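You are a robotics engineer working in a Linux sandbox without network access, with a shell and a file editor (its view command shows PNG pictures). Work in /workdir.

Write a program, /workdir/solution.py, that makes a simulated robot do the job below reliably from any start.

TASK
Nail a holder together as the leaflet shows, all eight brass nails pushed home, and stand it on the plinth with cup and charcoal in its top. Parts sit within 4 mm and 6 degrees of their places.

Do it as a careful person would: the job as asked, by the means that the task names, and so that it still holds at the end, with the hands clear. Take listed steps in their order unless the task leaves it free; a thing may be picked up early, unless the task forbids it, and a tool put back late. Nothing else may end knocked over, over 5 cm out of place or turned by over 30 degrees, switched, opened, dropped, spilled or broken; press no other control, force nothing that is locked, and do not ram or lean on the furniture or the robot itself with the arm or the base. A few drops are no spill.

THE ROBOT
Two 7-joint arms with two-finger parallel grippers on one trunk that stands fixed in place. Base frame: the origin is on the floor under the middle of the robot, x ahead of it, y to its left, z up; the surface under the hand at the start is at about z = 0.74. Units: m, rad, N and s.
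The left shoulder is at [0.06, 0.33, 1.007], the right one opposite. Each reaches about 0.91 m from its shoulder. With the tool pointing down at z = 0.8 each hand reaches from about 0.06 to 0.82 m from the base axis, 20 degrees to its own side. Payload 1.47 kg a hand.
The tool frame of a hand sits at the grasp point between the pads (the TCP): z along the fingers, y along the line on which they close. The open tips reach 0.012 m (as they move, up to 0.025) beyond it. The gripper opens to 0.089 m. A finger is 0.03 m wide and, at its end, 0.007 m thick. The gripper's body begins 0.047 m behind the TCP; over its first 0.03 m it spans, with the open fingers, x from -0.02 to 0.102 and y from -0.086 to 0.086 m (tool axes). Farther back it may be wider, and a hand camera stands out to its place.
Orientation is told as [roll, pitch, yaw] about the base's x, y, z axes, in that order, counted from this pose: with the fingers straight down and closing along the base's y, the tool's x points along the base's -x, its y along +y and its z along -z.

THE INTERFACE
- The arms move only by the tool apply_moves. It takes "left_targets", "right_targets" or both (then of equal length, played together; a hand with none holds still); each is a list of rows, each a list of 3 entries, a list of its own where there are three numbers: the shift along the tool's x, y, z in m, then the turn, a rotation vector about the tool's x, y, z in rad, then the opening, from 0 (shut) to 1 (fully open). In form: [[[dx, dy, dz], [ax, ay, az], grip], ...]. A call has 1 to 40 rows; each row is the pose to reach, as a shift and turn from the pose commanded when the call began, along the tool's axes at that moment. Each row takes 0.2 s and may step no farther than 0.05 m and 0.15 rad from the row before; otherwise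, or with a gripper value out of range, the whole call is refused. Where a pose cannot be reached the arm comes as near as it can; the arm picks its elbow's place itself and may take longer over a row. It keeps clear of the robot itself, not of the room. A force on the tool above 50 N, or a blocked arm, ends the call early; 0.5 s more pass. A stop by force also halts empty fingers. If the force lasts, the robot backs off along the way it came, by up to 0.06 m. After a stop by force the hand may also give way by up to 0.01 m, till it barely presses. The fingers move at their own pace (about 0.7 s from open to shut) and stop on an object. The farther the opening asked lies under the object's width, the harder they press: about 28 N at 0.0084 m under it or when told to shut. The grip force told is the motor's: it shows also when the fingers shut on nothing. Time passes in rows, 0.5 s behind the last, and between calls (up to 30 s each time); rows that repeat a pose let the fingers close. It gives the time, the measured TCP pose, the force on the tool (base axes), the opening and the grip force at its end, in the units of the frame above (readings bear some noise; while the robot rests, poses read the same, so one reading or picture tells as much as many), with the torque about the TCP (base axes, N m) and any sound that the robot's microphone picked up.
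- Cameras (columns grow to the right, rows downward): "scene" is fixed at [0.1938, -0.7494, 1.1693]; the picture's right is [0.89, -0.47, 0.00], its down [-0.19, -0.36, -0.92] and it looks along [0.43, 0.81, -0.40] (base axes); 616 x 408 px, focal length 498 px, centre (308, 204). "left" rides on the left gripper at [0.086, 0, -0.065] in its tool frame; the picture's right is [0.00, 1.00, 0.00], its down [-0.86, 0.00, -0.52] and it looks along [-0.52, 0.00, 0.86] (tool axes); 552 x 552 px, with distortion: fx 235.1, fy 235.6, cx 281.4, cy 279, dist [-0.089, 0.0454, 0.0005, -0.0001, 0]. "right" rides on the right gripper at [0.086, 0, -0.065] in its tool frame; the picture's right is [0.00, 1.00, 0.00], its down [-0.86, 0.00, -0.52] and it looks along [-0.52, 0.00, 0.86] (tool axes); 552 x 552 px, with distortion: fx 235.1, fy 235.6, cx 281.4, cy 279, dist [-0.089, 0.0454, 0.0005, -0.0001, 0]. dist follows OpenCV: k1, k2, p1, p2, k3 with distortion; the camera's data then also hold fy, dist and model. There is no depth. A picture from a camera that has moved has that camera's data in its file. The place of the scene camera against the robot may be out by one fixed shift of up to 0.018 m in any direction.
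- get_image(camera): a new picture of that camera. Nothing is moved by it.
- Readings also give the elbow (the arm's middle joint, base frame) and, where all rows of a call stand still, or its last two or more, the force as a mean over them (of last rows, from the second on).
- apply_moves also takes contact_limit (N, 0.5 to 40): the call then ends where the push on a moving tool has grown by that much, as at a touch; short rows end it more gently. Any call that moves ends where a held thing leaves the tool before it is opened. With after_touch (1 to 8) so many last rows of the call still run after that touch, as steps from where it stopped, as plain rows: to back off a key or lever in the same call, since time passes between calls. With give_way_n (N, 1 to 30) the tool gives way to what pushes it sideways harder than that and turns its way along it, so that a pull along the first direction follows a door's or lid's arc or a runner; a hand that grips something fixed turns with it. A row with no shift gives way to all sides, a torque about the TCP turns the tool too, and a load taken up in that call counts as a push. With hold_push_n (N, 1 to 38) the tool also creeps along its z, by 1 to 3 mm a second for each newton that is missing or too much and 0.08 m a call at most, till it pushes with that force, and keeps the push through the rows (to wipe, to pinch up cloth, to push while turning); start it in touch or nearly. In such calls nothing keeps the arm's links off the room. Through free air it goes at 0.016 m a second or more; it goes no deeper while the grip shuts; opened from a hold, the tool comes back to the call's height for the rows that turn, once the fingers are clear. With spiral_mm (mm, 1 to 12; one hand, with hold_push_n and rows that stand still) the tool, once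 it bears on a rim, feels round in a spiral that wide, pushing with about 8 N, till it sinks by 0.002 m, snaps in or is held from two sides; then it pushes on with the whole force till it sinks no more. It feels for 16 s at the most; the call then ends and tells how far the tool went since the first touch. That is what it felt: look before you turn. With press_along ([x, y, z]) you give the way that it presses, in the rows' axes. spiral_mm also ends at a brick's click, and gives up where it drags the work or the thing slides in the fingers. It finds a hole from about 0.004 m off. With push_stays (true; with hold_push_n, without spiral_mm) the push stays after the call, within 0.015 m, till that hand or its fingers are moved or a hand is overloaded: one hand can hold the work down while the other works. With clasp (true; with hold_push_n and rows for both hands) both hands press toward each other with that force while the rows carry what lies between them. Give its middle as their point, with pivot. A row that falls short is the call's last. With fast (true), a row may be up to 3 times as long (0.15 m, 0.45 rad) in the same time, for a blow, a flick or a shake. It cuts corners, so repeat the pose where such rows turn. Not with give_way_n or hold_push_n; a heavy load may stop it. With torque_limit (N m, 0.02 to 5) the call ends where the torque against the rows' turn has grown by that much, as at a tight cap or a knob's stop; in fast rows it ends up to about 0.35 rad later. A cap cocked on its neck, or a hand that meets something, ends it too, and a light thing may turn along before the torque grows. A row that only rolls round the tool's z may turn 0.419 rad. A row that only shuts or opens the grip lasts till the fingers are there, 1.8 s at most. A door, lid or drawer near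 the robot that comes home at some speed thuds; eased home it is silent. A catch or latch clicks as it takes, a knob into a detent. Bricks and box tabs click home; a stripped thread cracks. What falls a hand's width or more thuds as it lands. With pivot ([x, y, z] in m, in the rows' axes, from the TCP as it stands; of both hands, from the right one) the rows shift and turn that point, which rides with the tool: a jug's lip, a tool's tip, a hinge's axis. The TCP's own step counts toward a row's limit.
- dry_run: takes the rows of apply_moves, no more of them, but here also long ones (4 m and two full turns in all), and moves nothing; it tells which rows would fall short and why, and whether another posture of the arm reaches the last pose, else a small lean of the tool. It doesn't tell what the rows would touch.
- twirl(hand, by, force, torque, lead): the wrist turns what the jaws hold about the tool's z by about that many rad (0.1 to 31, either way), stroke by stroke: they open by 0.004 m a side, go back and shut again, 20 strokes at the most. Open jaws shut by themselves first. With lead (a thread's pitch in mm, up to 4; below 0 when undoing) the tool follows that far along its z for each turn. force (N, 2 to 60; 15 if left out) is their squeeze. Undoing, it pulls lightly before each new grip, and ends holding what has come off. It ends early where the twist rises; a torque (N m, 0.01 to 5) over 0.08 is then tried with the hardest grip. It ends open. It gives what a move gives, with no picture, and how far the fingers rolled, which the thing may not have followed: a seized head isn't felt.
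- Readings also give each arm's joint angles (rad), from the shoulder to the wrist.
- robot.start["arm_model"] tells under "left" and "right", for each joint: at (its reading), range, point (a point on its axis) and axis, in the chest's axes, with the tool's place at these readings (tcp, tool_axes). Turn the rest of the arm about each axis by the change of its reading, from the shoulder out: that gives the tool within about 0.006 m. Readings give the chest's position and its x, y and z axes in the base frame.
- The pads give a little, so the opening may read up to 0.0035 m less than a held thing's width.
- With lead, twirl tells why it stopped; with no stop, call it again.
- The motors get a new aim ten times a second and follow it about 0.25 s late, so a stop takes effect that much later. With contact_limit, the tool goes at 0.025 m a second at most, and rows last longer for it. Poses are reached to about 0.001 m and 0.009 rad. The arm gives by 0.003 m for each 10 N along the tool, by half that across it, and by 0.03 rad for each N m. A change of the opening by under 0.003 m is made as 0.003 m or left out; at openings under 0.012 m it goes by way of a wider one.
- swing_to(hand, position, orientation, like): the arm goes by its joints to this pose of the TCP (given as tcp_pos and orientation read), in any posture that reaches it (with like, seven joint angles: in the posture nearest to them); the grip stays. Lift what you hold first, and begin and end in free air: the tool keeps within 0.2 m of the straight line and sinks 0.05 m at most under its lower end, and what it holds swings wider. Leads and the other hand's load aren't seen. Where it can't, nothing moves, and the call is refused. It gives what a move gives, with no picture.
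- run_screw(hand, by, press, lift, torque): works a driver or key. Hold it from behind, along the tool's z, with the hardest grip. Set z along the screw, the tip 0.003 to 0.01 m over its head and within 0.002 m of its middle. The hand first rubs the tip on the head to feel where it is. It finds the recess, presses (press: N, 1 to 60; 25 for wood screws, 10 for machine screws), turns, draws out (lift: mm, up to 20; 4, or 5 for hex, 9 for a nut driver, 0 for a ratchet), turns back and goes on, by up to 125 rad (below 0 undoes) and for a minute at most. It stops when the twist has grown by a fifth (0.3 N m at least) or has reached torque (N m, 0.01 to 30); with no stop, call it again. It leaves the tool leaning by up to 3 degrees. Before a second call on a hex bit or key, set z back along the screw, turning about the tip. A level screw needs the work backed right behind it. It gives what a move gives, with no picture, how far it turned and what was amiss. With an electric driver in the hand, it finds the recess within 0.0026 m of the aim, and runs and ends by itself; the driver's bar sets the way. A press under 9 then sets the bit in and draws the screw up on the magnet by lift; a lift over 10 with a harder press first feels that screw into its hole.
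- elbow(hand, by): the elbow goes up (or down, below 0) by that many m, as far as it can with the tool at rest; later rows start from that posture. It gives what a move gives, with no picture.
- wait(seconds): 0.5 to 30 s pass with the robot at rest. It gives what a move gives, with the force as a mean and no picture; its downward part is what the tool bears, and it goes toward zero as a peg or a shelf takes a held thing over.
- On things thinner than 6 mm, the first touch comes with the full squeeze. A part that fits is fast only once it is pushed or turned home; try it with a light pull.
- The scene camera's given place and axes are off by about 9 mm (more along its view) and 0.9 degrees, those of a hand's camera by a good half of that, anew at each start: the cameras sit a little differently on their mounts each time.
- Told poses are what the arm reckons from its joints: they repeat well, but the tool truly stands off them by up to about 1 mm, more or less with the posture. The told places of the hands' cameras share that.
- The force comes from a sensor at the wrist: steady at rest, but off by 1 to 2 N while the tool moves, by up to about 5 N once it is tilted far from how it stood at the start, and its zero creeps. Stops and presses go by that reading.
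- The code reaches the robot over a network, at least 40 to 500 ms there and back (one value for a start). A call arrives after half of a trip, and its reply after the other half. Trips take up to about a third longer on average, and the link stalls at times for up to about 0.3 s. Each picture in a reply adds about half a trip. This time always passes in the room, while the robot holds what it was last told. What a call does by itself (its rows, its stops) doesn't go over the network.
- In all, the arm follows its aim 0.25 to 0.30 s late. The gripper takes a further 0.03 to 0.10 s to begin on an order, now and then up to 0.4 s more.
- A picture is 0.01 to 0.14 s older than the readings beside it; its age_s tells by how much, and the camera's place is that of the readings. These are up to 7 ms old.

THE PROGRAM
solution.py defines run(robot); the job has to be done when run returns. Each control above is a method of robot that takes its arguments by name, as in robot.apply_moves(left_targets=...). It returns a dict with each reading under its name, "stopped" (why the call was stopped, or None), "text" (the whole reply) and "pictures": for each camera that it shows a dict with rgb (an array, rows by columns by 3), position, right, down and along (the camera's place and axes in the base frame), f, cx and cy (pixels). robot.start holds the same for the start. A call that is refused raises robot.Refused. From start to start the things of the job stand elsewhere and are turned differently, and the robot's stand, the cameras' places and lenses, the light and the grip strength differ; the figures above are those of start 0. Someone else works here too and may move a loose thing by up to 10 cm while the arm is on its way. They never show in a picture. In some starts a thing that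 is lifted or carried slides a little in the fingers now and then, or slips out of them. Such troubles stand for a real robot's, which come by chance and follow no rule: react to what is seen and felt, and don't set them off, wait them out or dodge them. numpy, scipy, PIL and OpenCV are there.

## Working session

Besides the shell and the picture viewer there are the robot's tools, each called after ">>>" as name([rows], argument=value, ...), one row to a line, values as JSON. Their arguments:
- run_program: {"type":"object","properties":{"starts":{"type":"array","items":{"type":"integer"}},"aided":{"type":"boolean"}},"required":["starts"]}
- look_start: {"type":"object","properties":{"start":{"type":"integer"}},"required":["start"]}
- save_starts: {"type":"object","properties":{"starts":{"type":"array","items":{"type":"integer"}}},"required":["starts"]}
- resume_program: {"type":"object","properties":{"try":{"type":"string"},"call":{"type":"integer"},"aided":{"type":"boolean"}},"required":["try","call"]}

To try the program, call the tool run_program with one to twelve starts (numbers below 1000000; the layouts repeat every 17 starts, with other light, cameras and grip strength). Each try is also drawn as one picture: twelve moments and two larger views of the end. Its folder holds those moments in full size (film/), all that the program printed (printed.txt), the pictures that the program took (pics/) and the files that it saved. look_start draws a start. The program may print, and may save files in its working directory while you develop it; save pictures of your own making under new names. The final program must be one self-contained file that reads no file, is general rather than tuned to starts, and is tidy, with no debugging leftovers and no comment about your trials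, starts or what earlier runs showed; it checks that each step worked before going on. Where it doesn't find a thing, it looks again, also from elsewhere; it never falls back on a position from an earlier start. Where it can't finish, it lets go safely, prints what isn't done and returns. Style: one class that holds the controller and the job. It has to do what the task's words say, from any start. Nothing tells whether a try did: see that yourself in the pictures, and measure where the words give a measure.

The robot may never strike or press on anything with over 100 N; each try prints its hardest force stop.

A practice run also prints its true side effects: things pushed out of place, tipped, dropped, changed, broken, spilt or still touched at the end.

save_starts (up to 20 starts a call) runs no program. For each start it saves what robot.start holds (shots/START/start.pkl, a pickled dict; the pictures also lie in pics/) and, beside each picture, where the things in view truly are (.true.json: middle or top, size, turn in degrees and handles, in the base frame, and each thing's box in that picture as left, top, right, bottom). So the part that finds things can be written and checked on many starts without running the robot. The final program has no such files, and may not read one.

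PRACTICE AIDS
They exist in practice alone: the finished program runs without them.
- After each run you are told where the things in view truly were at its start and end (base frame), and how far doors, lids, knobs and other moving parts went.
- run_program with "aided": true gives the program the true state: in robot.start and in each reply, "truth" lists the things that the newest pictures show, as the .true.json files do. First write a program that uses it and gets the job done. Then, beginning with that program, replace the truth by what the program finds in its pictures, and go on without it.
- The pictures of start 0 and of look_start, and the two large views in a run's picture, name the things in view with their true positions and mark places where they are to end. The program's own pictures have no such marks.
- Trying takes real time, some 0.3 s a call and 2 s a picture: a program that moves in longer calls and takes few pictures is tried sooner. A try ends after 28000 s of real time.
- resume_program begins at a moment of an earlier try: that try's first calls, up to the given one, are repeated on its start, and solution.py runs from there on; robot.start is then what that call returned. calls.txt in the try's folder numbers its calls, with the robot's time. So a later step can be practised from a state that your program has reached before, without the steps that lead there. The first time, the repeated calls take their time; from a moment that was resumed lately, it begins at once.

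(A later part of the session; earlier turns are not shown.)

```bash
cd /workdir && cat src/g_find.py src/h_handle.py
```

```text
    # Finding

    def find_jig(self):
        view = self.picture(LEFT)
        for point in ((0.55, 0.1), (0.65, 0.25), (0.45, -0.05), None):
            guess = search([view], JIG, shift(z=TABLE_TOP), (0.3, -0.3), (0.9, 0.45), np.arange(-30, 31, 2) * DEG, 1, 4 * MM)[0][1]
            if jig_in(view, guess, 0.02, np.arange(-2, 3) * DEG)[1] > 0.45:
                return guess
            if point:
                view = self.look(LEFT, np.r_[point, TABLE_TOP], 0.42, 0)
        raise Trouble("the jig isn't to be seen")

    def survey(self):
        """Looks the table over, calibrates both cameras on the jig and finds the things."""
        jig = self.find_jig()
        self.note("jig", JIG, jig)
        self.note("borders", BORDERS, jig)
        self.note("unseen", union(box((-300, 400), (-600, 600), (0, 90)), moved(LEAFLET, shift(0.1))), jig)
        views = {LEFT: [], RIGHT: []}
        for hand, x, y, distance, yaw in SURVEY:
            views[hand].append(self.look(hand, carry(jig, [x, y, 0.02]), distance, yaw * DEG + 0.4 * self.variety))
        jigs = []
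        for hand in (RIGHT, LEFT):
            nearest = sorted(views[hand], key=lambda view: norm(view.camera[:2, 3] - jig[:2, 3]))[:4]
            jig, agreement, self.correction[hand] = calibrated(nearest, jig)
            jigs.append(jig)
            self.log("calibrated", hand, agreement, jig, self.correction[hand])  #dev
            if agreement < 0.5:
                raise Trouble(f"the {hand} camera can't be calibrated on the jig")
            for view in views[hand]:
                view.camera = view.told @ self.correction[hand]
                view.free = free_of_hand(view, 2.5 * MM)
        del self.things["unseen"]
        jig = shift(*np.mean(jigs, 0)[:3, 3]) @ turn(z=heading(np.mean(jigs, 0)))
        self.note("jig", JIG, jig)
        self.note("borders", BORDERS, jig)
        views = views[LEFT] + views[RIGHT]
        foot = search(views, LEAFLET, shift(z=TABLE_TOP), carry(jig, [0.05, -0.2, 0]), carry(jig, [0.25, 0.2, 0]),
                      heading(jig) + np.arange(-10, 11, 2) * DEG, 1, 5 * MM)[0][1]
        self.note("leaflet", LEAFLET, fit_pose(views, LEAFLET, foot, LYING, solids_at(JIG, jig))[0])
        for name in ("keyhole panel 1", "keyhole panel 2", "side panel 1", "side panel 2", "plinth", "nail block", "cup", "charcoal"):
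            self.locate(name, views, *(jig[:2, 3] + TABLE))
        for name, (shape, panel) in STANDS.items():
            first, second = self.things[panel + " 1"].pose, self.things[panel + " 2"].pose
            self.note(name, shape, shift(*(first[:2, 3] + second[:2, 3]) / 2, TABLE_TOP) @ turn(z=heading(first)))
        self.locate_nails(views, *(jig[:2, 3] + TABLE))

    def locate(self, name, views, low, high):
        """Searches the views for a thing that rests in its usual way between two corners."""
        kind, others, best = KINDS[name.rstrip(" 12")], self.others(name, *STANDS), 0.2
        for score, pose in search(views, kind.shape, shift(z=TABLE_TOP) @ kind.rest, low, high, kind.yaws, 10):
            if score * 0.95 > best:
                pose, agreement, _ = fit_pose(views, kind.shape, pose, LYING, solids_of(others), (4, 2, 1.5))
                core = carry(pose, 0.7 * kind.shape.corners + 0.3 * kind.shape.corners.mean(0))
                if score * agreement > best and gaps(core, others).min() > 0:
                    best = score * agreement
                    self.note(name, kind.shape, pose)
        self.log("located", name, best, self.things[name].pose if best > 0.2 else None)  #dev
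        if best <= 0.2:
            raise Trouble(f"the {name} isn't to be seen")

    def new_brass(self, views, low, high):
        """Where the views show brass between two corners that is neither a known nail nor in a nail hole."""
        jig, items = self.things["jig"].pose, [item for item in self.others("table") if item.shape is not NAIL]
        holes = np.vstack([carry(jig @ bay @ FACE_PLACE, HOLES) for bay in (BAY_A, BAY_B)])
        for plainness, spot in brass_spots(views, solids_of(items), low, high):
            if gaps(spot[None], self.loose_nails())[0] > 3 * MM and norm(holes - spot).min() > 8 * MM:
                yield plainness, spot, solids_of(items)

    def note_nail(self, kind, pose):
        self.nails_seen += 1
        return self.note(f"{kind} {self.nails_seen}", NAIL, pose)

    def locate_nails(self, views, low, high):
        for plainness, spot, solids in self.new_brass(views, low, high):
            if len(self.loose_nails()) < self.nails_left and plainness > 0.09:
                pose, like = resting_nail(views, spot, solids, LYING_NAILS)
                self.log("nail", plainness, like, pose)  #dev
                if like * plainness > 0.085:
                    self.note_nail("nail", pose)

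    def looks_at(self, points, distance=0.25):
        """Views of as many of the points as a free hand can look at."""
        views = []
        for point in points:
            hand = min(OTHER, key=lambda hand: norm(point - self.arm[hand].point[0]) + bool(self.load[hand]))
            with contextlib.suppress(Trouble):
                self.make_way(OTHER[hand], shift(*point) @ shift(z=distance - 0.07) @ DOWN)
                self.set_fingers(hand, WIDE_OPEN)
                views.append(self.look(hand, point, distance, self.chance.uniform(0.5, 1.5) * np.pi))
        if not views:
            raise Trouble("no hand can look there")
        return views

    def lookouts(self, place=None):
        """Views with the corners of the area that they cover: first round a place, if given, then of the whole table."""
        jig = self.things["jig"].pose
        if place is not None:
            middle = np.clip(place[:2], *(jig[:2, 3] + TABLE * 0.8))
            points = at_height(middle + np.array(circle(0.085, 5)) + self.chance.normal(0, 0.01, (5, 2)), TABLE_TOP + 0.02)
            yield self.looks_at(points), middle - 0.2, middle + 0.2
        points = carry(jig, [(x, y, 0.02) for y in np.linspace(-0.42, 0.38, 7) for x in (-0.15, 0, 0.17) if x <= 0 or abs(y) > 0.25])
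        yield self.looks_at(points + self.chance.normal(0, 0.01, points.shape)), *(jig[:2, 3] + TABLE * 1.05)

    def find_nail(self, place=None):
        """Looks for one more nail, with a close look at everything that might be one."""
        for views, low, high in self.lookouts(place):
            for plainness, spot, solids in itertools.islice(self.new_brass(views, low, high), 3 + self.variety):
                near = self.looks_at(spot + 2.5 * AROUND[::2], 0.16)
                pose, like = max((resting_nail(near, spot, solids, rests) for rests in (LYING_NAILS, UPRIGHT_NAILS)), key=lambda fit: fit[1])
                self.log("fallen nail", plainness, spot / MM, like, pose)  #dev
                if like > 0.6:
                    return self.note_nail("fallen nail", pose)
        raise Trouble("a nail isn't to be seen")

    def find_again(self, item):
        """Looks for a thing that has been moved or has fallen, and gives it as it now lies."""
        if item.shape is NAIL:
            del self.things[item.name]
            return self.find_nail(item.pose[:3, 3])
        item.lost, others = True, self.others(item.name)
        for views, low, high in self.lookouts(item.pose[:3, 3]):
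            resting = [pose for _, pose in search(views, item.shape, shift(z=TABLE_TOP) @ item.kind.rest, low, high, item.kind.yaws, 6)]
            fits = [weighed_fit(views, item.shape, pose, LYING, others, 1.05) for pose in [item.pose] + resting]
            fits += [weighed_fit(views, item.shape, pose, LOOSE, others, 1)
                     for pose in [item.pose] + search_fallen(views, item.shape, others, low, high, self.chance)]
            pose, merit = max(fits, key=lambda fit: fit[1])
            self.log("found", item.name, merit, pose, np.array([fit[1] for fit in fits]).round(2))  #dev
            if merit > 0.55 - 0.02 * self.variety:
                return self.note(item.name, item.shape, pose)
        raise Trouble(f"the {item.name} isn't to be seen")

    # Choosing hands and grips

    def ways(self, item, poses, grips, putting=False, hands=(LEFT, RIGHT)):
        """The ways in which a hand can hold a thing at any of the (cost, pose) pairs, the best first."""
        ways, others = [], self.others(item.name, "table")
        for grip in sorted(grips, key=lambda grip: grip.cost):
            if sum(way.cost < grip.cost for way in ways) > 60 and not putting:
                break
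            rise, opening = (grip.rise, grip.release) if putting else (np.eye(4), grip.opening)
            tools = np.array([rise @ pose @ grip.tool for _, pose in poses])
            possible = clearance(tools, opening, [self.things["table"]]) > -MM
            if not possible.any() or clearance([grip.tool], opening, [thing("", item.shape, np.eye(4))])[0] < -MM:
                continue
            for (cost, pose), tool, room in zip(itertools.compress(poses, possible), tools[possible], clearance(tools[possible], opening, others)):
                for hand in hands if room > 0 else ():
                    crossing = 7 * max(-SIDE[hand] * tool[1, 3] - 0.05, 0) + 30 * max(0.36 - norm(tool[:2, 3] - self.arm[OTHER[hand]].point[0, :2]), 0)
                    effort = self.plan(hand, [shift(z=0.07) @ tool, tool], haste=0.1 * (self.load[hand] is item))[0]
                    if effort < np.inf:
                        ways.append(SimpleNamespace(cost=cost + grip.cost + squeeze(room) + crossing + effort, hand=hand, grip=grip, pose=pose))
        return sorted(ways, key=lambda way: way.cost)

    def picks(self, item, grips):
        """The ways to pick a thing up, or the way in which it is held. A nail is rather pushed than taken awkwardly."""
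        holds = [SimpleNamespace(cost=0, hand=hand, grip=item.grip) for hand in OTHER if self.load[hand] is item]
        return holds or [way for way in self.ways(item, [(0, item.pose @ twin) for twin in item.kind.twins], grips)
                         if item.shape is not NAIL or way.cost < 12 + 2 * self.variety]

    def choose(self, item, targets):
        """The best ways to hold a thing one after the other, from picking it up to having it at a target."""
        for first, between, last in ((item.kind.grips, [], item.kind.grips), (item.kind.all_grips, item.kind.between, item.kind.last)):
            chains = [[pick] for pick in self.picks(item, first)]
            chains += [[pick, SimpleNamespace(cost=grip.cost, hand=OTHER[pick.hand], grip=grip)]
                       for pick, in chains for grip in between if can_pass(pick.grip, grip)]
            last = [*last, item.grip] if item.grip and item.shape is not NAIL else last
            puts = {(put.hand, id(put.grip)): put for put in self.ways(item, targets, last if chains else [], True)[::-1]}
            chains = [chain + [put] for chain in chains for put in puts.values() if put.hand != chain[-1].hand or put.grip is chain[-1].grip]
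            best = self.cheapest([(sum(way.cost for way in chain) + 4 * sum(a.hand != b.hand for a, b in zip(chain, chain[1:])), chain) for chain in chains],
                                 lambda chain: 0 if chain[-2].hand == chain[-1].hand or can_pass(chain[-2].grip, chain[-1].grip) else np.inf)
            if best:
                return best
        return None

    def best_target(self, hand, targets):
        """The one of the (cost, pose) targets that a hand can best bring its load to."""
        load = self.load[hand]
        ways = self.ways(load, targets, [load.grip], True, [hand])
        if not ways:
            raise Trouble(f"there is no room to put the {load.name}")
        return self.cheapest([(way.cost, way.pose) for way in ways])

    def open_spots(self, item, count):
        """(Cost, point) pairs on the table that are easy to reach, with room for a thing and away from the edge."""
        jig = self.things["jig"].pose
        grid = ground_grid(TABLE[0] + 0.05, TABLE[1] - 0.05, 0.01).reshape(-1, 2)
        points = carry(jig, at_height(grid, 0.005))
        room = gaps(points, self.others(item.name, "table")) - min(item.size, 0.06)
        costs = (15 * norm(points[:, :2] - HANDY) + 150 * (0.04 - room).clip(0) + 30 * (TABLE[0, 0] + 0.11 - grid[:, 0]).clip(0)
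                 + np.where(room > 0.015, 0, np.inf))
        spots = []
        while len(spots) < count and costs.min() < np.inf:
            spots.append((costs.min(), at_height(points[costs.argmin(), :2], TABLE_TOP)))
            costs[norm(points - spots[-1][1]) < 0.07] = np.inf
        return spots

    def meeting(self, giver, grip, first):
        """Where a hand best holds out its load for its partner to come by way of a first pose and take it with a grip."""
        taker, load = OTHER[giver], self.load[giver]
        relative = load.pose @ grip.tool
        upright = turn_between(unit(relative[:3, 2] - [0, 0, 1]) * SIDE[giver], [0, 1, 0]) @ shift(*-carry(relative, [0, 0, 0.02]))
        spots = self.open_spots(load, 5)
        spots += [(spots[0][0] + 8, (self.things["jig"].pose[0, 3] + x, 0, TABLE_TOP)) for x in (-0.14, -0.05)]
        options = []
        for (cost, spot), z, yaw, roll, pitch in itertools.product(spots, (0.06, 0.1, 0.15, 0.21, 0.28), both_ways(25), both_ways(25), range(0, 360, 30)):
            pose = shift(*spot) @ shift(z=z) @ turn(z=yaw * DEG) @ turn(x=roll * DEG) @ turn(y=pitch * DEG) @ upright
            pointing = pose[:3, 2] + (pose @ relative)[:3, 2]
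            options.append((cost / 2 + 12 * z + (abs(yaw) + abs(roll)) / 80 + norm(pointing) - pointing @ [0.4, 0, -0.9], pose))

        def judge(pose):
            taking = [pose @ load.pose @ first, pose @ relative]
            if clearance([pose], load.width, self.others(), load)[0] < 0.03 or clearance(taking, grip.opening, self.others()).min() < 0.03:
                return np.inf
            cost = self.plan(giver, [pose, pose @ shift(z=-0.07)], haste=0.04)[0]
            return cost + self.plan(taker, taking, haste=0.01)[0] - 1.5 if cost < np.inf else cost

        pose = self.cheapest(options, judge)
        if pose is None:
            raise Trouble(f"the hands can't meet to pass the {load.name}")
        return pose

    def best_push(self, item):
        """The hand, its pose from the thing's middle and the way with which shut finger tips best push a thing toward the open."""
        def stroke(numbers):
            roll, lean, yaw, bearing, aside, back, far = numbers
            tool = turn(roll, lean) @ turn(z=yaw) @ DOWN
            tips = carry(tool, hand_probes(0)[0])
            lowest = np.r_[np.average(tips[:, :2], 0, np.exp(-tips[:, 2] / (4 * MM))), tips[:, 2].min() - body[:, 2].min()]
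            start, end = carry(turn(z=bearing), [(-back, aside, 0), (far - back, aside, 0)])
            return shift(*start - lowest) @ tool, end - start

        def fault(numbers):
            tool, way = stroke(numbers)
            tools = [shift(*middle + part * way + (0, 0, 2 * MM)) @ tool for part in (0, 0.35, 0.7, 1)]
            touch = gaps(body - np.linspace(0, way, 20)[:, None], [hand_at(shift(z=-2 * MM) @ tool, 0)]).min(1)
            shove = way * np.maximum.accumulate(touch < 0).mean()
            free = gaps(middle + body * (1, 1, 0.3) + np.linspace(0, shove, 4)[1:, None], others).min(1)
            beyond = min(max(overreach(arm, tool) for tool in tools[::3]) for arm in self.arm.values()) + 0.02
            return (squeeze(min(clearance(tools, 0, others).min(), 2 * touch[0])) + 500 * max(beyond, 0) + 4 * norm(numbers[:2])
                    + 6 * abs(numbers[4]) / item.size + 300 * max(0.035 - norm(shove), 0) + 20 * (not shove.any())
                    + 300 * (0.03 - free).clip(0).mean() + (-free).clip(0).sum() / MM + 100 * (norm((middle + shove)[:2] - HANDY) - norm(middle[:2] - HANDY)))

        def judge(option):
            hand, tool, way = option
            tools = [shift(*middle + part * way + (0, 0, 2 * MM)) @ tool for part in np.linspace(0, 1, 9)]
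            return self.plan(hand, [shift(z=0.07) @ tools[0], *tools[::8]])[0] if clearance(tools, 0, others).min() > 0 else np.inf

        middle, others, options = item.pose[:3, 3], self.others(item.name, "table"), []
        body = carry(item.pose, np.vstack([item.shape.corners, edge_samples(item.shape, item.size / 5).points])) - middle
        for bearing in np.arange(8) * np.pi / 4:
            bounds = [(-0.7, 0.7), (-0.7, 0.7), (-4, 4), (bearing, bearing + 0.8), (-item.size, item.size), (0, item.size + 0.02), (0.01, 0.06)]
            best = differential_evolution(fault, bounds, maxiter=30, popsize=5, rng=self.chance, polish=False)
            options += [(best.fun, (hand, *stroke(best.x))) for hand in OTHER]
            self.log("push?", best.fun, stroke(best.x)[0] @ DOWN, stroke(best.x)[1] / MM, best.x[4])  #dev
        best = self.cheapest(options, judge)
        if not best:
            raise Trouble(f"there is no way to shift the {item.name}")
        return best
```

```bash
cd /workdir && cat src/i_carry.py src/j_work.py
```

```text
    # Taking, passing and putting

    def refit(self, item, views, spread, frame=None):
        """Corrects a thing's pose from the views. Tells whether they show it there."""
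        loads = [self.held(hand) for hand, load in self.load.items() if load and load.name != item.name]
        around = solids_of(self.others(item.name, "table") + loads)
        if item.shape is NAIL:
            screens = grown(around, MM) if item.name in self.things else []
            patches = [patch_of(view, carry(item.pose, NAIL_BALLS[:, :3]), 11 * MM, screens) for view in views]
            steps = np.vstack([np.zeros(6), self.chance.normal(0, 0.35, (400, 6)) * spread])
            pose, agreement = fit_nail(patches, [nudged(item.pose, step, frame) for step in steps], spread, frame)
        else:
            fits = []
            for step in np.vstack([np.zeros(6), self.chance.normal(0, 0.6, (int(20 + 40 * max(spread)), 6)) * spread]):
                fits.append(fit_pose(views, item.shape, nudged(item.pose, step, frame), spread, around, (12, 8, 5, 3, 2, 1.5), frame))
                pose, agreement, _ = max(fits, key=lambda fit: fit[1])
                if agreement > 0.9 - 0.02 * len(fits) and sum(close(fit[0], pose, MM, DEG) for fit in fits) > 2:
                    break
        self.log("refit", item.name, agreement, pose, "by", (pose[:3, 3] - item.pose[:3, 3]) @ (np.eye(4) if frame is None else frame)[:3, :3] / MM, rotvec(pose @ inverse(item.pose)) @ (np.eye(4) if frame is None else frame)[:3, :3] / DEG, item.shape is NAIL or len(fits))  #dev
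        if agreement > 0.45:
            item.pose = pose
        return agreement > 0.45

    def confirm(self, item, views, spread):
        if not self.refit(item, views, spread):
            item.lost = True
            raise Trouble(f"the {item.name} isn't where it was")

    def held(self, hand):
        load = self.load[hand]
        return thing(load.name, load.shape, self.measured(hand) @ load.pose)

    def measure_load(self, hand, views, spread=None, frame=shift(z=0.02)):
        """Corrects how a load sits in a hand, by shifts along and turns about the axes of a frame on the tool."""
        item, tool = self.held(hand), self.measured(hand)
        if not self.refit(item, views, spread or (PINCHED if self.width(hand) < 0.02 else SPANNED), tool @ frame):
            raise Trouble(f"the {item.name} isn't to be seen in the {hand} hand")
        self.load[hand].pose = inverse(tool) @ item.pose

    def inspect(self, hand):
        """Has the other hand look at a load from the side, which shows how it sits even if it has turned far in the fingers."""
        partner, load, middle, across = OTHER[hand], self.load[hand], self.held(hand).pose[:3, 3], self.aim[hand][:3, 1]
        along = unit(across * np.sign(across @ (middle - self.arm[partner].point[0])) - (0, 0, 0.7))
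        views = [self.picture(hand)]
        self.set_fingers(partner, WIDE_OPEN)
        with contextlib.suppress(NoWay):
            views.append(self.look(partner, middle, 0.22, np.arctan2(along[1], along[0]), along))
        self.measure_load(hand, views, TURNED)
        load.grip = SimpleNamespace(**{**vars(load.grip), "tool": inverse(load.pose)})

    def reach(self, hand, tool, force=5, slack=2.5 * MM):
        """Feels its way to a pose, and goes back if it meets something before."""
        start = self.aim[hand]
        if not self.move(hand, tool, slack + 3 * MM, contact_limit=force) and not close(self.aim[hand], tool, slack, 0.05):
            self.move(hand, start)
            raise Trouble(f"the {hand} hand met something")

    def grasp(self, hand, item, grip):
        width = self.set_fingers(hand, grip.width - grip.play - 8 * MM)
        if abs(width - grip.width) > grip.play:
            self.set_fingers(hand, grip.opening)
            raise Trouble(f"the {hand} hand missed the {item.name}")
        pose = inverse(self.measured(hand)) @ item.pose @ grip.tool
        load = self.load[hand] = thing(item.name, item.shape, shift(pose[0, 3], 0, pose[2, 3]) @ inverse(grip.tool))
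        load.width, load.grip = width, grip

    def let_go(self, hand):
        load, self.load[hand] = self.load[hand], None
        self.set_fingers(hand, load.grip.release)

    def hover(self, hand, tool, least, opening=None):
        """Takes a hand close to a pose, with a straight way left. Gives the shift from that pose."""
        self.make_way(OTHER[hand], tool)
        pose = self.clear_of(hand, tool, 10 * MM, least, opening)
        self.travel(hand, pose, tool)
        return pose @ inverse(tool)

    def take(self, item, way):
        """Picks a thing up. Till that has worked, it counts as lost."""
        hand, grip = way.hand, way.grip
        item.pose = way.pose
        self.set_fingers(hand, WIDE_OPEN)
        offset = self.hover(hand, item.pose @ grip.tool, 0.04, grip.opening)
        self.confirm(item, [self.picture(hand)], LYING)
        tool = item.pose @ grip.tool
        if clearance([tool], grip.opening, self.others(item.name, "table"))[0] < -MM:
            raise Trouble(f"the {item.name} lies otherwise than it seemed")
        self.opening[hand], item.lost = grip.opening, True
        self.move(hand, offset @ tool)
        if clearance([tool], grip.opening, self.others(item.name) if item.shape is NAIL else [self.things["table"]])[0] < 2.5 * MM:
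            self.reach(hand, shift(z=-3.5 * MM) @ tool, 3, 6 * MM)
        else:
            self.reach(hand, tool)
        self.grasp(hand, item, grip)
        del self.things[item.name]
        self.move(hand, self.clear_of(hand, tool, 10 * MM, 0.04), contact_limit=15)

    def hand_over(self, giver, grip):
        taker, load, spread, frame = OTHER[giver], self.load[giver], LOOSE, shift(z=0.02)
        if load.shape is NAIL:
            tilt = 0.6 if load.width > HEAD_RADIUS else 0
            spread, frame = [0.01, 0.01, 0.01, tilt, tilt, 0], load.pose
        else:
            self.measure_load(giver, [self.picture(giver)])
        near = grip.tool @ shift(z=-0.02 - 0.45 * load.size)
        far = near @ shift(x=-0.075, z=-0.03)
        pose = self.meeting(giver, grip, far)
        self.set_fingers(taker, grip.opening)
        self.make_way(taker, pose)
        self.travel(giver, pose, pose @ shift(z=-0.07))
        item = self.held(giver)
        self.travel(taker, item.pose @ far, item.pose @ grip.tool)
        views = [self.picture(taker)]
        self.move(taker, item.pose @ near)
        self.measure_load(giver, views + [self.picture(taker)], spread, frame)
        item = self.held(giver)
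        self.move(taker, item.pose @ near)
        self.reach(taker, item.pose @ grip.tool, 4, 3 * MM)
        self.grasp(taker, item, grip)
        self.let_go(giver)
        self.move(giver, pose @ shift(z=-0.07))

    def fetch(self, item, targets):
        """Gets a thing into a hand so that it can be brought to one of the (cost, pose) targets. Gives the hand and that pose."""
        for _ in range(6):
            chain = self.choose(item, targets)
            if chain:
                self.log("fetch", item.name, *[f"{way.hand} {way.cost:.1f} g{([g is way.grip for g in item.kind.all_grips] + [True]).index(True)}" for way in chain])  #dev
                if not self.load[chain[0].hand]:
                    self.take(item, chain[0])
                for giver, taker in zip(chain, chain[1:]):
                    if giver.hand != taker.hand:
                        self.hand_over(giver.hand, taker.grip)
                return chain[-1].hand, self.best_target(chain[-1].hand, targets)
            if not self.ways(item, targets, item.kind.grips, True):
                break
            item = self.set_aside(item)
            item = self.find_again(item) if item.lost else item
        raise Trouble(f"there is no way to hold the {item.name}")

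    def set_aside(self, item):
        """Lays a thing on a free part of the table that is easy to reach. If it can't be gripped, it is pushed."""
        pick = self.cheapest([(way.cost, way) for way in self.picks(item, item.kind.all_grips)])
        if not pick:
            return self.push(item)
        self.log("aside", item.name, pick.hand, pick.cost, ([g is pick.grip for g in item.kind.all_grips] + [True]).index(True))  #dev
        if not self.load[pick.hand]:
            self.take(item, pick)
        targets = []
        for extra, pose in ((0, self.held(pick.hand).pose), (3, DOWN @ self.load[pick.hand].pose)):
            level = placed(pose, (0, 0, 0.5 * MM - (item.shape.corners @ pose[2, :3]).min()))
            targets += [(cost + extra, shift(*spot) @ turn(z=yaw * DEG) @ level)
                        for cost, spot in self.open_spots(item, 5) for yaw in range(0, 360, 45)]
        tool = self.best_target(pick.hand, targets) @ inverse(self.load[pick.hand].pose)
        self.hover(pick.hand, tool, 0.03)
        item = self.set_down(pick.hand, tool, 25 * MM)
        item.lost = True
        return item

    def push(self, item):
        """Pushes a thing toward the open with the shut finger tips."""
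        hand, tool, way = self.best_push(item)
        self.set_fingers(hand, WIDE_OPEN)
        offset = self.hover(hand, shift(*item.pose[:3, 3]) @ tool, 0.04, MM)
        self.confirm(item, [self.picture(hand)], LYING)
        tool, item.lost = shift(*item.pose[:3, 3]) @ tool, True
        self.opening[hand] = 0
        self.move(hand, offset @ tool)
        self.reach(hand, shift(z=-3 * MM) @ tool, 3, 6 * MM)
        self.move(hand, shift(z=MM) @ placed(tool, self.measured(hand)[:3, 3]))
        self.move(hand, shift(*way) @ self.aim[hand], 1, 2 * MM, contact_limit=8)
        self.move(hand, self.clear_of(hand, self.aim[hand], AIR, 0.05), contact_limit=15)
        return item

    def set_down(self, hand, tool, slack):
        """Lowers a load till it bears on something near a pose, and lets it go there."""
        load, start = self.load[hand], self.aim[hand]
        self.move(hand, shift(z=-slack - 4 * MM) @ tool, 2 * slack + 6 * MM, contact_limit=10 if load.size > 0.07 else 4)
        if not close(self.measured(hand), tool, slack + MM, 0.1):
            self.move(hand, start)
            raise Trouble(f"the {load.name} doesn't come to rest where it should")
        self.move(hand, shift(z=self.measured(hand)[2, 3] - self.aim[hand][2, 3]) @ self.aim[hand])
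        item = self.note(load.name, load.shape, self.held(hand).pose)
        self.let_go(hand)
        self.move(hand, self.clear_of(hand, self.aim[hand], AIR, 0.05), contact_limit=10)
        if self.room(hand, [self.aim[hand]], WIDE_OPEN)[0] > 5 * MM:
            self.set_fingers(hand, WIDE_OPEN)
        return item

    def base_in(self, views, base, insist=False):
        """Where the views show a thing that something is put on. The jig stays, so it only tells how the arm is off."""
        if base.kind:
            (self.confirm if insist else self.refit)(base, views, LYING)
            return base.pose
        around = solids_of(self.others(base.name, "table") + [self.held(hand) for hand in OTHER if self.load[hand]])
        pose, agreement, _ = fit_pose(views, base.shape, base.pose, SLIGHT, around, (10, 7, 5, 3, 2, 1.5))
        self.log("base", agreement, inverse(base.pose) @ pose)  #dev
        return pose if agreement > 0.45 else base.pose

    def place(self, name, base, *places):
        """Brings a thing to any of its places on a base."""
        base = self.things[base]
        hand, target = self.fetch(self.things.get(name) or self.load[LEFT] or self.load[RIGHT], [(0, base.pose @ place) for place in places])
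        load, place = self.load[hand], inverse(base.pose) @ target
        offset = self.hover(hand, load.grip.rise @ target @ inverse(load.pose), 0.02)
        views, before = [self.picture(hand)], load.pose
        self.measure_load(hand, views)
        if load.width < 0.02 and not close(load.pose, before, 2 * MM, 2 * DEG):
            self.inspect(hand)
            self.make_way(OTHER[hand], target @ inverse(load.pose))
        seen = self.base_in(views, base, self.variety % 2 == 0)
        tool = load.grip.rise @ seen @ place @ inverse(load.pose)
        self.move(hand, shift(z=-5 * MM) @ offset @ tool)
        item = self.set_down(hand, tool, 3.5 * MM)
        views = [self.picture(hand)]
        seen = self.base_in(views, base)
        pose, agreement, _ = fit_pose(views, item.shape, seen @ place, SEATED, solids_of(self.others(name, "table")), (4, 3, 2, 1.5))
        self.log("sits", name, agreement, inverse(seen @ place) @ pose)  #dev
        item.pose = pose
        if agreement < 0.6:
            self.confirm(item, views, LOOSE)
        if not close(item.pose, seen @ place, 3 * MM, 4 * DEG):
            raise Trouble(f"the {name} doesn't sit in its place")

    # Nailing

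    def next_nail(self):
        """The nail in a hand, or else one that is easy to take. Those near bay B go first, as they are in the way later."""
        def judge(nail):
            return min([way.cost for way in self.picks(nail, nail.kind.grips)] + [10]) / 4

        bay = (self.things["jig"].pose @ BAY_B)[:3, 3]
        return (self.load[LEFT] or self.load[RIGHT]
                or self.cheapest([(10 * norm(nail.pose[:3, 3] - bay), nail) for nail in self.loose_nails()], judge) or self.find_nail())

    def reseat(self, hand):
        """Passes a nail that sits badly to the other hand, so that it can be taken anew."""
        load = self.load[hand]
        self.hand_over(hand, self.cheapest([(grip.cost, grip) for grip in load.kind.between if can_pass(load.grip, grip)]))

    def set_nail(self, name, hole):
        """Sticks a nail through a hole of a keyhole panel into the side panel under it."""
        panel = self.things[name]
        mouth = panel.pose @ shift(*hole) @ OVER
        targets = [(abs(yaw) / 40, mouth @ turn(z=(side + yaw) * DEG) @ at_mm(z=-10)) for side in (-90, 90) for yaw in both_ways(15, 30)]
        hand, target = self.fetch(self.next_nail(), targets)
        load, mouth = self.load[hand], placed(target, mouth[:3, 3])
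        inward = shift(*-7 * MM * np.sign(hole[1]) * panel.pose[:3, 1])

        def at(depth):
            return mouth @ shift(z=depth * MM - NAIL_LENGTH) @ inverse(load.pose)

        # A first look tells how the nail leans, a touch on the panel how far it stands out, a second look where the hole is.
        self.make_way(OTHER[hand], at(16))
        self.travel(hand, inward @ at(-10), at(16))
        self.measure_load(hand, [self.picture(hand)], [0.01, 0.002, 0, 0.5, 0, 0], shift(*load.pose[:3, 3]))
        room = clearance([at(9)], load.width, self.others())[0]
        if abs(load.pose[1, 2]) > 0.42 or room < -MM or self.plan(hand, [at(-10), at(9)])[0] == np.inf:
            self.reseat(hand)
            raise Trouble("a nail leans too much in the fingers")
        self.move(hand, inward @ at(-10))
        if self.move(hand, inward @ at(8), 18 * MM, 0.6 * MM, contact_limit=3):
            raise Trouble("a nail doesn't stand out of the fingers")
        touch = self.measured(hand)
        self.move(hand, inverse(inward) @ shift(z=8 * MM) @ self.aim[hand])
        view = self.picture(hand)
        self.confirm(panel, [view], SEATED)
        point, darkness = hole_in(view, placed(mouth, carry(panel.pose, hole)))
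        self.log("hole", (point - carry(panel.pose, hole)) / MM, darkness)  #dev
        if darkness < 0.05:
            raise Trouble("a nail hole isn't to be seen")
        mouth = placed(mouth, point)
        load.pose = load.pose @ shift(z=-carry(inverse(mouth) @ touch @ load.pose, NAIL_POINT)[2])
        self.measure_load(hand, [view], [0.01, 0.002, 0, 0.03, 0, 0], shift(*carry(load.pose, NAIL_POINT)))
        self.log("in hand", load.pose, "nominal", inverse(load.grip.tool))  #dev

        # A lean toward the camera doesn't show, so it is felt for.
        seen, self.snapped = load.pose, False
        for lean in both_ways(4, 8, 12, 16):
            load.pose = nudged(seen, (0, 0, 0, 0, lean * DEG, 0))
            self.move(hand, at(-3))
            if self.move(hand, at(5), 8 * MM, 0.7 * MM, contact_limit=3) or close(self.aim[hand], at(5), 2.5 * MM, 0.05):
                break
            self.move(hand, at(-3))
        else:
            self.reseat(hand)
            raise Trouble("a nail missed its hole")
        self.move(hand, at(19), 14 * MM, 0.8 * MM, contact_limit=16)
        self.log("pushed to", (inverse(mouth) @ self.held(hand).pose)[:3, 3] / MM + (0, 0, 20), self.force(hand), "lean", lean)  #dev
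        self.let_go(hand)
        self.nails_left -= 1
        self.standing = hand, placed(turn_between(self.aim[hand][:3, 2], mouth[:3, 2]) @ self.aim[hand], point)
        self.move(hand, at(-8))

    def nail(self, name, hole):
        """Sets a nail and presses on it with the shut finger tips till it snaps home."""
        if not self.standing:
            self.set_nail(name, hole)
        hand, mouth = self.standing
        leans = [(abs(lean) / 2, turn(y=lean * DEG) @ shift(lean / 3 * MM, 0, -tip_reach(0))) for lean in both_ways(7, 14, 20)]
        tips = self.cheapest(leans, lambda tips: min(self.plan(hand, [mouth @ at_mm(z=-23) @ tips, mouth @ tips])[0], 99))

        def at(height):
            return mouth @ at_mm(z=-height) @ tips

        self.make_way(OTHER[hand], at(0))
        self.travel(hand, at(23), at(0))
        self.set_fingers(hand, 0)
        self.move(hand, at(-22), 39 * MM, contact_limit=38)
        height = (at(0) - self.measured(hand))[:3, 3] @ mouth[:3, 2]
        self.log("pressed to", height / MM, self.force(hand), self.snapped)  #dev
        self.move(hand, at(30))
        if not self.snapped:
            self.set_fingers(hand, WIDE_OPEN)
            if not brass_at(self.picture(hand), carry(mouth, [0, 0, HEAD_HALF - max(height, 2 * HEAD_HALF)])):
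                self.standing, self.nails_left = None, self.nails_left + 1
                raise Trouble("a nail has left its hole")
            if height > 2 * HEAD_HALF + 1.5 * MM or self.variety < 2:
                raise Trouble("a nail doesn't go home")
        self.standing = None

    def join(self, name, panel, *parts):
        """Takes a nailed panel and the parts under it as one thing from now on."""
        self.note(name, KINDS[name].shape, self.things.pop(panel).pose @ inverse(FACE_PLACE))
        for part in parts:
            del self.things[part]

    # The job

    def stand_clear(self):
        """Gets the hands into free air on their own sides."""
        for hand in sorted(OTHER, key=lambda hand: bool(self.load[hand])):
            self.withdraw(hand)
        for hand in (LEFT, RIGHT, LEFT):
            with contextlib.suppress(Trouble):
                self.make_way(hand, shift(0.45, 0, TABLE_TOP + 0.15) @ DOWN)

    def recover(self):
        """Looks at what a hand holds, lays it down if it keeps causing trouble, and finds what is lost."""
        self.stand_clear()
        for hand, load in self.load.items():
            if load and load.shape is not NAIL:
                self.inspect(hand)
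            if load and self.variety % 3 == 0:
                self.set_aside(load)
        for item in [item for item in self.things.values() if item.lost]:
            self.find_again(item)

    def persist(self, step, *arguments):
        """Does a step, and again with more variety as long as it runs into trouble. Gives the trouble that is left."""
        for self.variety in range(TRIES):
            try:
                if self.variety:
                    self.recover()
                return step(*arguments)
            except (Trouble, self.robot.Refused, ValueError) as trouble:
                self.log("TROUBLE", trouble, "" if isinstance(trouble, Trouble) else _tb.format_exc()[-900:])  #dev
                print("T#%d" % self.robot.n, str(trouble)[:60])  #dev
                self.save("trouble")  #dev
                if self.variety == TRIES - 1:
                    return trouble

    def steps(self):
        def nailing(panel):
            return [(f"push nail {number} home in {panel}", self.nail, panel, hole) for number, hole in enumerate(HOLES, 1)]

        half = turn(z=np.pi)
        return [("find the things", self.survey),
                ("stand side panel 1 in bay A", self.place, "side panel 1", "jig", BAY_A @ SIDE_PLACES[1]),
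                ("stand side panel 2 in bay A", self.place, "side panel 2", "jig", BAY_A @ SIDE_PLACES[0]),
                ("lay keyhole panel 1 on", self.place, "keyhole panel 1", "jig", BAY_A @ FACE_PLACE),
                *nailing("keyhole panel 1"),
                ("", self.join, "trough", "keyhole panel 1", "side panel 1", "side panel 2"),
                ("turn it over into bay B", self.place, "trough", "jig", BAY_B @ OVER),
                ("lay keyhole panel 2 on", self.place, "keyhole panel 2", "jig", BAY_B @ FACE_PLACE),
                *nailing("keyhole panel 2"),
                ("", self.join, "holder", "keyhole panel 2", "trough"),
                ("stand the holder on the plinth", self.place, "holder", "plinth", ON_PLINTH, half @ ON_PLINTH),
                ("hang the cup in the holder", self.place, "cup", "holder", CUP_PLACE, CUP_PLACE @ half),
                ("lay the charcoal in the cup", self.place, "charcoal", "cup", at_mm(z=9), at_mm(z=9) @ half)]

    def work(self):
        steps = self.steps()
        for number, (_, step, *arguments) in enumerate(steps):
            if number < getattr(self, "done", 0): continue  #dev
            self.log("=== STEP", _)  #dev
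            trouble = self.persist(step, *arguments)
            if trouble:
                print(f"Stopped because {trouble}. Not done:", "; ".join(name for name, *_ in steps[number:] if name))
                break
            self.done = number + 1; self.save("after " + _)  #dev
        else:
            print("The holder is nailed together and stands on the plinth with cup and charcoal.")
        for hand in OTHER:
            with contextlib.suppress(Trouble, self.robot.Refused):
                if self.load[hand]:
                    self.set_aside(self.load[hand])
        with contextlib.suppress(Trouble, self.robot.Refused):
            self.stand_clear()


def run(robot):
    Job(robot).work()
```

```bash
cd /workdir && cat dev/hooks.py dev/x_all.py dev/build.py dev/lib.py; cat dev/L dev/G dev/T; ls runs | tail -30; df -h . | tail -1
```

```text
import warnings; warnings.simplefilter('ignore')
import pickle as _pk, time as _time, sys, traceback as _tb
np.set_printoptions(suppress=True, linewidth=250)
_LOG = open('log.txt', 'w'); _T0 = _time.time(); _N = [0]
def _fmt(a):
    if isinstance(a, np.ndarray):
        if a.shape == (4, 4): return '<%s %s>' % (_fmt((a[:3, 3] / MM).round(1)), _fmt((Rotation.from_matrix(a[:3, :3]).as_euler('xyz') / DEG).round(1)))
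        return '[' + ' '.join('%g' % round(float(x), 4) for x in a.ravel()) + ']'
    if isinstance(a, (float, np.floating)): return '%g' % round(float(a), 4)
    return str(a)
def _log(self, *a):
    _LOG.write('#%d %.0fs ' % (getattr(self.robot, 'n', 0), self.readings['clock']) + ' '.join(_fmt(x) for x in a) + '\n'); _LOG.flush()
def _trace(self, tag, hand):
    r = self.readings; m = self.measured(hand)
    extra = [l for l in r['text'].splitlines() if not l.startswith(('left_', 'right_', 'clock', 'chest', 'left joints', 'right joints'))]
    self.log('  .', tag, hand[0], m @ DOWN, 'e', ((m[:3, 3] - self.aim[hand][:3, 3]) / MM).round(1), 'F', self.force(hand), 'w', round(self.width(hand) / MM, 1), r[hand + '_finger_force'], *(['q', self.joints(hand).round(1)] if tag == 'swing' else []), *[e.replace('the force on the tool changed by as much as was asked; the commanded pose now lies on the row\'s line, as far along as the tool got', 'CONTACT') for e in extra])
def _keep(self, hand, picture, view):
    p = dict(picture); p.update(cam=hand, name=sys._getframe(2).f_code.co_name + '<' + sys._getframe(3).f_code.co_name, camera=view.camera, tool=view.tool, width=view.width, truth=self.robot.truth, call=self.robot.n, aim=dict(self.aim), widths={h: self.width(h) for h in OTHER},
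             things={k: v.pose for k, v in self.things.items()}, load={h: (l.name, l.pose) if l else None for h, l in self.load.items()})
    _pk.dump(p, open('p%03d.pkl' % _N[0], 'wb')); view.n = _N[0]; self.log('  . pic', _N[0], hand[0], p['name']); _N[0] += 1
Job.log, Job.trace, Job.keep = _log, _trace, _keep
class _Spy:
    def __init__(s, robot): s.r = robot; s.start = robot.start; s.Refused = robot.Refused; s.n = 0; s.truth = None
    def __getattr__(s, name):
        def call(**k):
            out = getattr(s.r, name)(**k)
            s.n += 1
            if name == 'get_image': s.truth = out.get('truth')
            return out
        return call
import io as _io, base64 as _b64
def _named():
    d = {k: v for k, v in globals().items() if isinstance(v, SimpleNamespace) and k.isupper()}
    for k, v in KINDS.items():
        d['kind ' + k] = v
        for i, g in enumerate(v.all_grips): d['grip %s %d' % (k, i)] = g
    return d
def _save(self, label):
    ids = {id(v): k for k, v in _named().items()}
    class P(_pk.Pickler):
        def persistent_id(s, o): return ids.get(id(o))
    with open('state%04d.pkl' % self.robot.n, 'wb') as f: P(f).dump({k: v for k, v in vars(self).items() if k != 'robot'})
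    self.log('=== STATE', self.robot.n, label)
def _restore(self, text, n):
    names = _named()
    class U(_pk.Unpickler):
        def persistent_load(s, k): return names[k]
    vars(self).update(U(_io.BytesIO(_b64.b64decode(text))).load()); self.robot.n = n
Job.save = _save
def _job(robot):
    if '_STATE' not in globals(): return Job(_Spy(robot))
    self = Job.__new__(Job); self.robot = _Spy(robot); _restore(self, *_STATE); return self
def run(robot):
    self=_job(robot)
    try: self.work()
    except Exception: print(_tb.format_exc()[-700:])
    print('real',round(_time.time()-_T0),'cpu',round(_time.process_time()))
import glob,sys,base64
src=''.join(open(f).read() for f in sorted(glob.glob('/workdir/src/[a-z]_*.py')))
if len(sys.argv)>1 and sys.argv[1]=='final':
    src=''.join(l for l in src.splitlines(True) if not l.rstrip().endswith('#dev'))
else:
    src+=open('/workdir/dev/hooks.py').read()
    for f in sys.argv[1:]:
        if f.endswith('.pkl'): src+='_STATE = (%r, %d)\n'%(base64.b64encode(open(f,'rb').read()).decode(),int(f[-8:-4]))
        else: src+=open(f).read()
open('/workdir/solution.py','w').write(src); compile(src,'solution.py','exec'); print('built',len(src.splitlines()))
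import glob,pickle,sys,time,os
for f in sorted(glob.glob('/workdir/src/[a-z]_*.py')): pass
exec(''.join(open(f).read() for f in sorted(glob.glob('/workdir/src/[a-z]_*.py'))))
np.set_printoptions(suppress=True,linewidth=200)
def load(run): return [pickle.load(open(f,'rb')) for f in sorted(glob.glob(run+'/p[0-9]*.pkl'))]
def overlay(view,items,S=600,pad=15,gamma=0.7,others=(),window=None,spacing=2*MM):
    uv=[]; sol=sum((solids_at(s,p) for s,p in items),[])+list(others)
    for s,p in items:
        sm=edge_samples(s,spacing); i=visible_edges(view,sm,p,sol); uv.append(project(view,carry(p,sm.points[i])))
    uv=np.vstack(uv) if uv else np.zeros((0,2))
    if window is not None: c=np.array(window[:2]); h=window[2]
    elif len(uv): c=(uv.min(0)+uv.max(0))/2; h=(uv.max(0)-uv.min(0)).max()/2+pad
    else: c=np.array([276,276]); h=276
    k=S/(2*h); im=cv2.warpAffine((255*(view.rgb[:,:,::-1]/255.)**gamma).astype(np.uint8),np.array([[k,0,-(c[0]-h)*k],[0,k,-(c[1]-h)*k]]),(S,S),flags=cv2.INTER_CUBIC)
    for q in (uv-c+h)*k: cv2.circle(im,(int(q[0]*8),int(q[1]*8)),7,(255,255,0),-1,cv2.LINE_AA,3)
    return im
def sheet(ims,cols,name='tmp/m.png',labels=None):
    ims=[np.ascontiguousarray(i) for i in ims]
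    if labels is not None:
        for i,l in zip(ims,labels): cv2.putText(i,str(l),(4,16),0,0.5,(0,255,255),1,cv2.LINE_AA)
    H=max(i.shape[0] for i in ims); W=max(i.shape[1] for i in ims)
    ims=[cv2.copyMakeBorder(i,0,H-i.shape[0],0,W-i.shape[1],0) for i in ims]
    while len(ims)%cols: ims.append(np.zeros_like(ims[0]))
    cv2.imwrite('/workdir/'+name,np.vstack([np.hstack(ims[i:i+cols]) for i in range(0,len(ims),cols)]))
def shapefit(make,par,pose,views,spread,mount=None,reaches=(5,4,3,2,2,1.5,1.5),perview=False,others=(),pspread=3.0):
    names=list(par); p0=np.array([par[n] for n in names],float); n=len(names)
    base=make(**par); sm=edge_samples(base,2*MM); E=base.edges[sm.edge]
    sp=np.r_[spread,[pspread*MM]*n,[0.005]*3+[0.01]*3 if mount is not None else [1e-7]*6,([0.0003]*3+[0.001]*3)*len(views) if perview else []]
    x=np.zeros(len(sp)); cams=[v.camera.copy() for v in views]; cache={}
    def shp(x):
        key=x[6:6+n].tobytes()
        if key not in cache: cache[key]=make(**dict(zip(names,p0+x[6:6+n]/MM)))
        return cache[key]
    def pts(x):
        C=shp(x).corners; return carry(pose@nudge(x),C[E[:,0]]*(1-sm.part)+C[E[:,1]]*sm.part)
    def cam(x,k): return cams[k]@nudge(x[6+n:12+n])@(nudge(x[12+n+6*k:]) if perview else np.eye(4))
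    for reach in reaches:
        P=pts(x); T=pose@nudge(x); obs=[]; sm.points=carry(inverse(T),P)
        for k,v in enumerate(views):
            v.camera=cam(x,k); i=visible_edges(v,sm,T,solids_at(shp(x),T)+list(others))
            if len(i): obs.append((k,i)+find_edges(v,P[i],sm.along[i]@T[:3,:3].T,reach))
        def mis(x):
            P=pts(x); return np.concatenate([dot(project(views[k],P[i],cam(x,k))-f,a) for k,i,f,a,w in obs])
        w=np.concatenate([o[4] for o in obs]); x=solve(mis,w,sp,reach*0.6,x); r=mis(x)
    print('n',len(r),'score',(w*np.exp(-r*r)).mean().round(3),'med',np.median(abs(r[w>0.5])).round(3))
    for k,v in enumerate(views): v.camera=cam(x,k)
    out={k:round(float(v),2) for k,v in zip(names,p0+x[6:6+n]/MM)}; T=pose@nudge(x)
    print(out,(T[:3,3]/MM).round(1),(rotvec(T)/DEG).round(2)); 
    if mount is not None: print('mount',(x[6+n:12+n]*1000).round(2))
    return out,T
MOUNT = shift(0.0868, 0.0007, -0.0643) @ turn(y=-31.1 * DEG) @ turn(z=90 * DEG)
def survey_run(s): return sorted(glob.glob('/workdir/runs/00[567]_start%d'%s))[-1]
def all_truth(P):
    out=[]
    for p in P:
        for t in p['truth'] or []:
            if not any(t['name']==u['name'] and norm(np.array(t['centre'])-u['centre'])<0.004 for u in out): out.append(t)
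    return out
def view_of(p,corr=None,margin=None):
    v=make_view(p,inverse(p['tool'])@told_camera(p),inverse(told_camera(p))@p['camera'] if corr is None else corr,p['width'],(margin or 2.5)*MM); v.hand=p['cam']
    if 'widths' in p: o=OTHER[v.hand]; v.partner=solids_of([hand_at(p['aim'][o],p['widths'][o])])
    return v
def survey(s):
    P=load(survey_run(s)); C=pickle.load(open('/workdir/tmp/cal.pkl','rb'))[s]
    return [view_of(p,C[p['cam']][1]) for p in P],C[LEFT][0],all_truth(P)
def true_things(T,J):
    o=[('jig',JIG,J)]
    for t in T:
        c=t['centre']; B=shift(c[0],c[1],0.74); y=t.get('yaw',0)*DEG; n=t['name']
        if n=='small plinth': o.append(('plinth',PLINTH,B@turn(z=y)))
        if n=='tin cup': o.append(('cup',CUP,B@turn(z=y)))
        if n=='charcoal tablet': o.append(('charcoal',CHARCOAL,B))
        if n=='nail block': o.append(('nail block',NAIL_BLOCK,B@turn(z=y+np.pi/2)))
        if n=='slotted block': o.append(('slotted',SLOTTED_BLOCK,B@turn(z=y)))
        if n=='panel rest': o.append(('rack',RACK,B@turn(z=y+np.pi/2)))
        if n=='leaflet': o.append(('leaflet',LEAFLET,B@turn(z=y+np.pi/2)@shift(-0.0975)))
        if n=='drilled side panel': o.append(('side',SIDE_PANEL,B@turn(z=y+np.pi)@SIDE_REST))
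        if n=='drilled keyhole panel': o.append(('face',FACE_PANEL,B@turn(z=y+np.pi)@FACE_REST))
    return o
def known_solids(s,V,J,T):
    O=true_things(T,J)
    if not any(o[0]=='leaflet' for o in O):
        c=J[:2,3]; p=search(V,LEAFLET,shift(z=0.74),c+(0.05,-0.15),c+(0.25,0.15),np.arange(-10,11,2)*DEG,1,5*MM)[0][1]
        O.append(('leaflet',LEAFLET,fit_pose(V,LEAFLET,p,[0.01,0.01,0.001,0.002,0.002,0.1],solids_at(JIG,J))[0]))
    return O,sum((solids_at(o[1],o[2]) for o in O),[])
class _Fake:
    def __init__(s,n): s.start=pickle.load(open('/workdir/shots/%d/start.pkl'%n,'rb'))
def offline_job(s):
    self=Job(_Fake(s)); O=pickle.load(open('/workdir/tmp/O%d.pkl'%s,'rb')); n={}
    SH={'jig':JIG,'plinth':PLINTH,'cup':CUP,'charcoal':CHARCOAL,'nail block':NAIL_BLOCK,'slotted':SLOTTED_BLOCK,'rack':RACK,'leaflet':LEAFLET,'side':SIDE_PANEL,'face':FACE_PANEL}
    for k,p in O:
        n[k]=n.get(k,0)+1
        self.note({'side':'side panel %d'%n[k],'face':'keyhole panel %d'%n[k],'slotted':'slotted block'}.get(k,k),SH[k],p@CHARCOAL_REST if k=='charcoal' else p)
    self.note('borders',BORDERS,self.things['jig'].pose)
    for i,p in enumerate(pickle.load(open('/workdir/tmp/N%d.pkl'%s,'rb'))): self.note('nail %d'%(i+1),NAIL,p)
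    return self
Job.log=lambda *a:None
def eul(p): return '%s %s'%((p[:3,3]/MM).round(),(Rotation.from_matrix((p@DOWN)[:3,:3]).as_euler('xyz')/DEG).round())
def restored(path):
    import io
    d = {k: v for k, v in globals().items() if isinstance(v, SimpleNamespace) and k.isupper()}
    for k, v in KINDS.items():
        d['kind ' + k] = v
        for i, g in enumerate(v.all_grips): d['grip %s %d' % (k, i)] = g
    class U(pickle.Unpickler):
        def persistent_load(s, k): return d[k]
    self = Job.__new__(Job); vars(self).update(U(open(path,'rb')).load()); return self
#!/bin/bash
awk -v a=$2 -v b=$3 '{n=substr($1,2)+0; if(n>=a&&n<=b)print}' /workdir/runs/$1/log.txt | sed 's/it found no way there; nothing moved//; s/   \. / /' | sed "s/the force on the tool changed by as much as was asked/CONTACT/; s/; the commanded pose.*//" | cut -c1-${4:-210}
#!/bin/bash
# summary lines: G run from to width
awk -v a=${2:-0} -v b=${3:-9999} '{n=substr($1,2)+0} n>=a && n<=b' /workdir/runs/$1/log.txt | grep -v "  \. \|STATE" | sed 's/ by \[/ by[/; s/\([0-9]\.[0-9][0-9]\)[0-9]*/\1/g' | cut -c1-${4:-150}
#!/bin/bash
# T script argsA -- argsB : two processes side by side
s=$1; shift; a=(); while [ "$1" != "--" ]; do a+=("$1"); shift; done; shift
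OMP_NUM_THREADS=1 python3 $s "${a[@]}" > tmp/a.txt 2>&1 & OMP_NUM_THREADS=1 python3 $s "$@" > tmp/b.txt 2>&1; wait; cat tmp/a.txt tmp/b.txt
016_start9
017_start0
017_start12
017_start16
017_start2
017_start4
017_start5
017_start6
017_start8
018_start12
018_start16
019_start6
020_start0
020_start12
020_start16
020_start2
020_start4
020_start5
020_start6
020_start8
021_start4
022_start4
023_start18
023_start24
023_start27
023_start30
024_start18
024_start24
024_start27
024_start30
/dev/vda        252G  5.7G   76G   7% /
```

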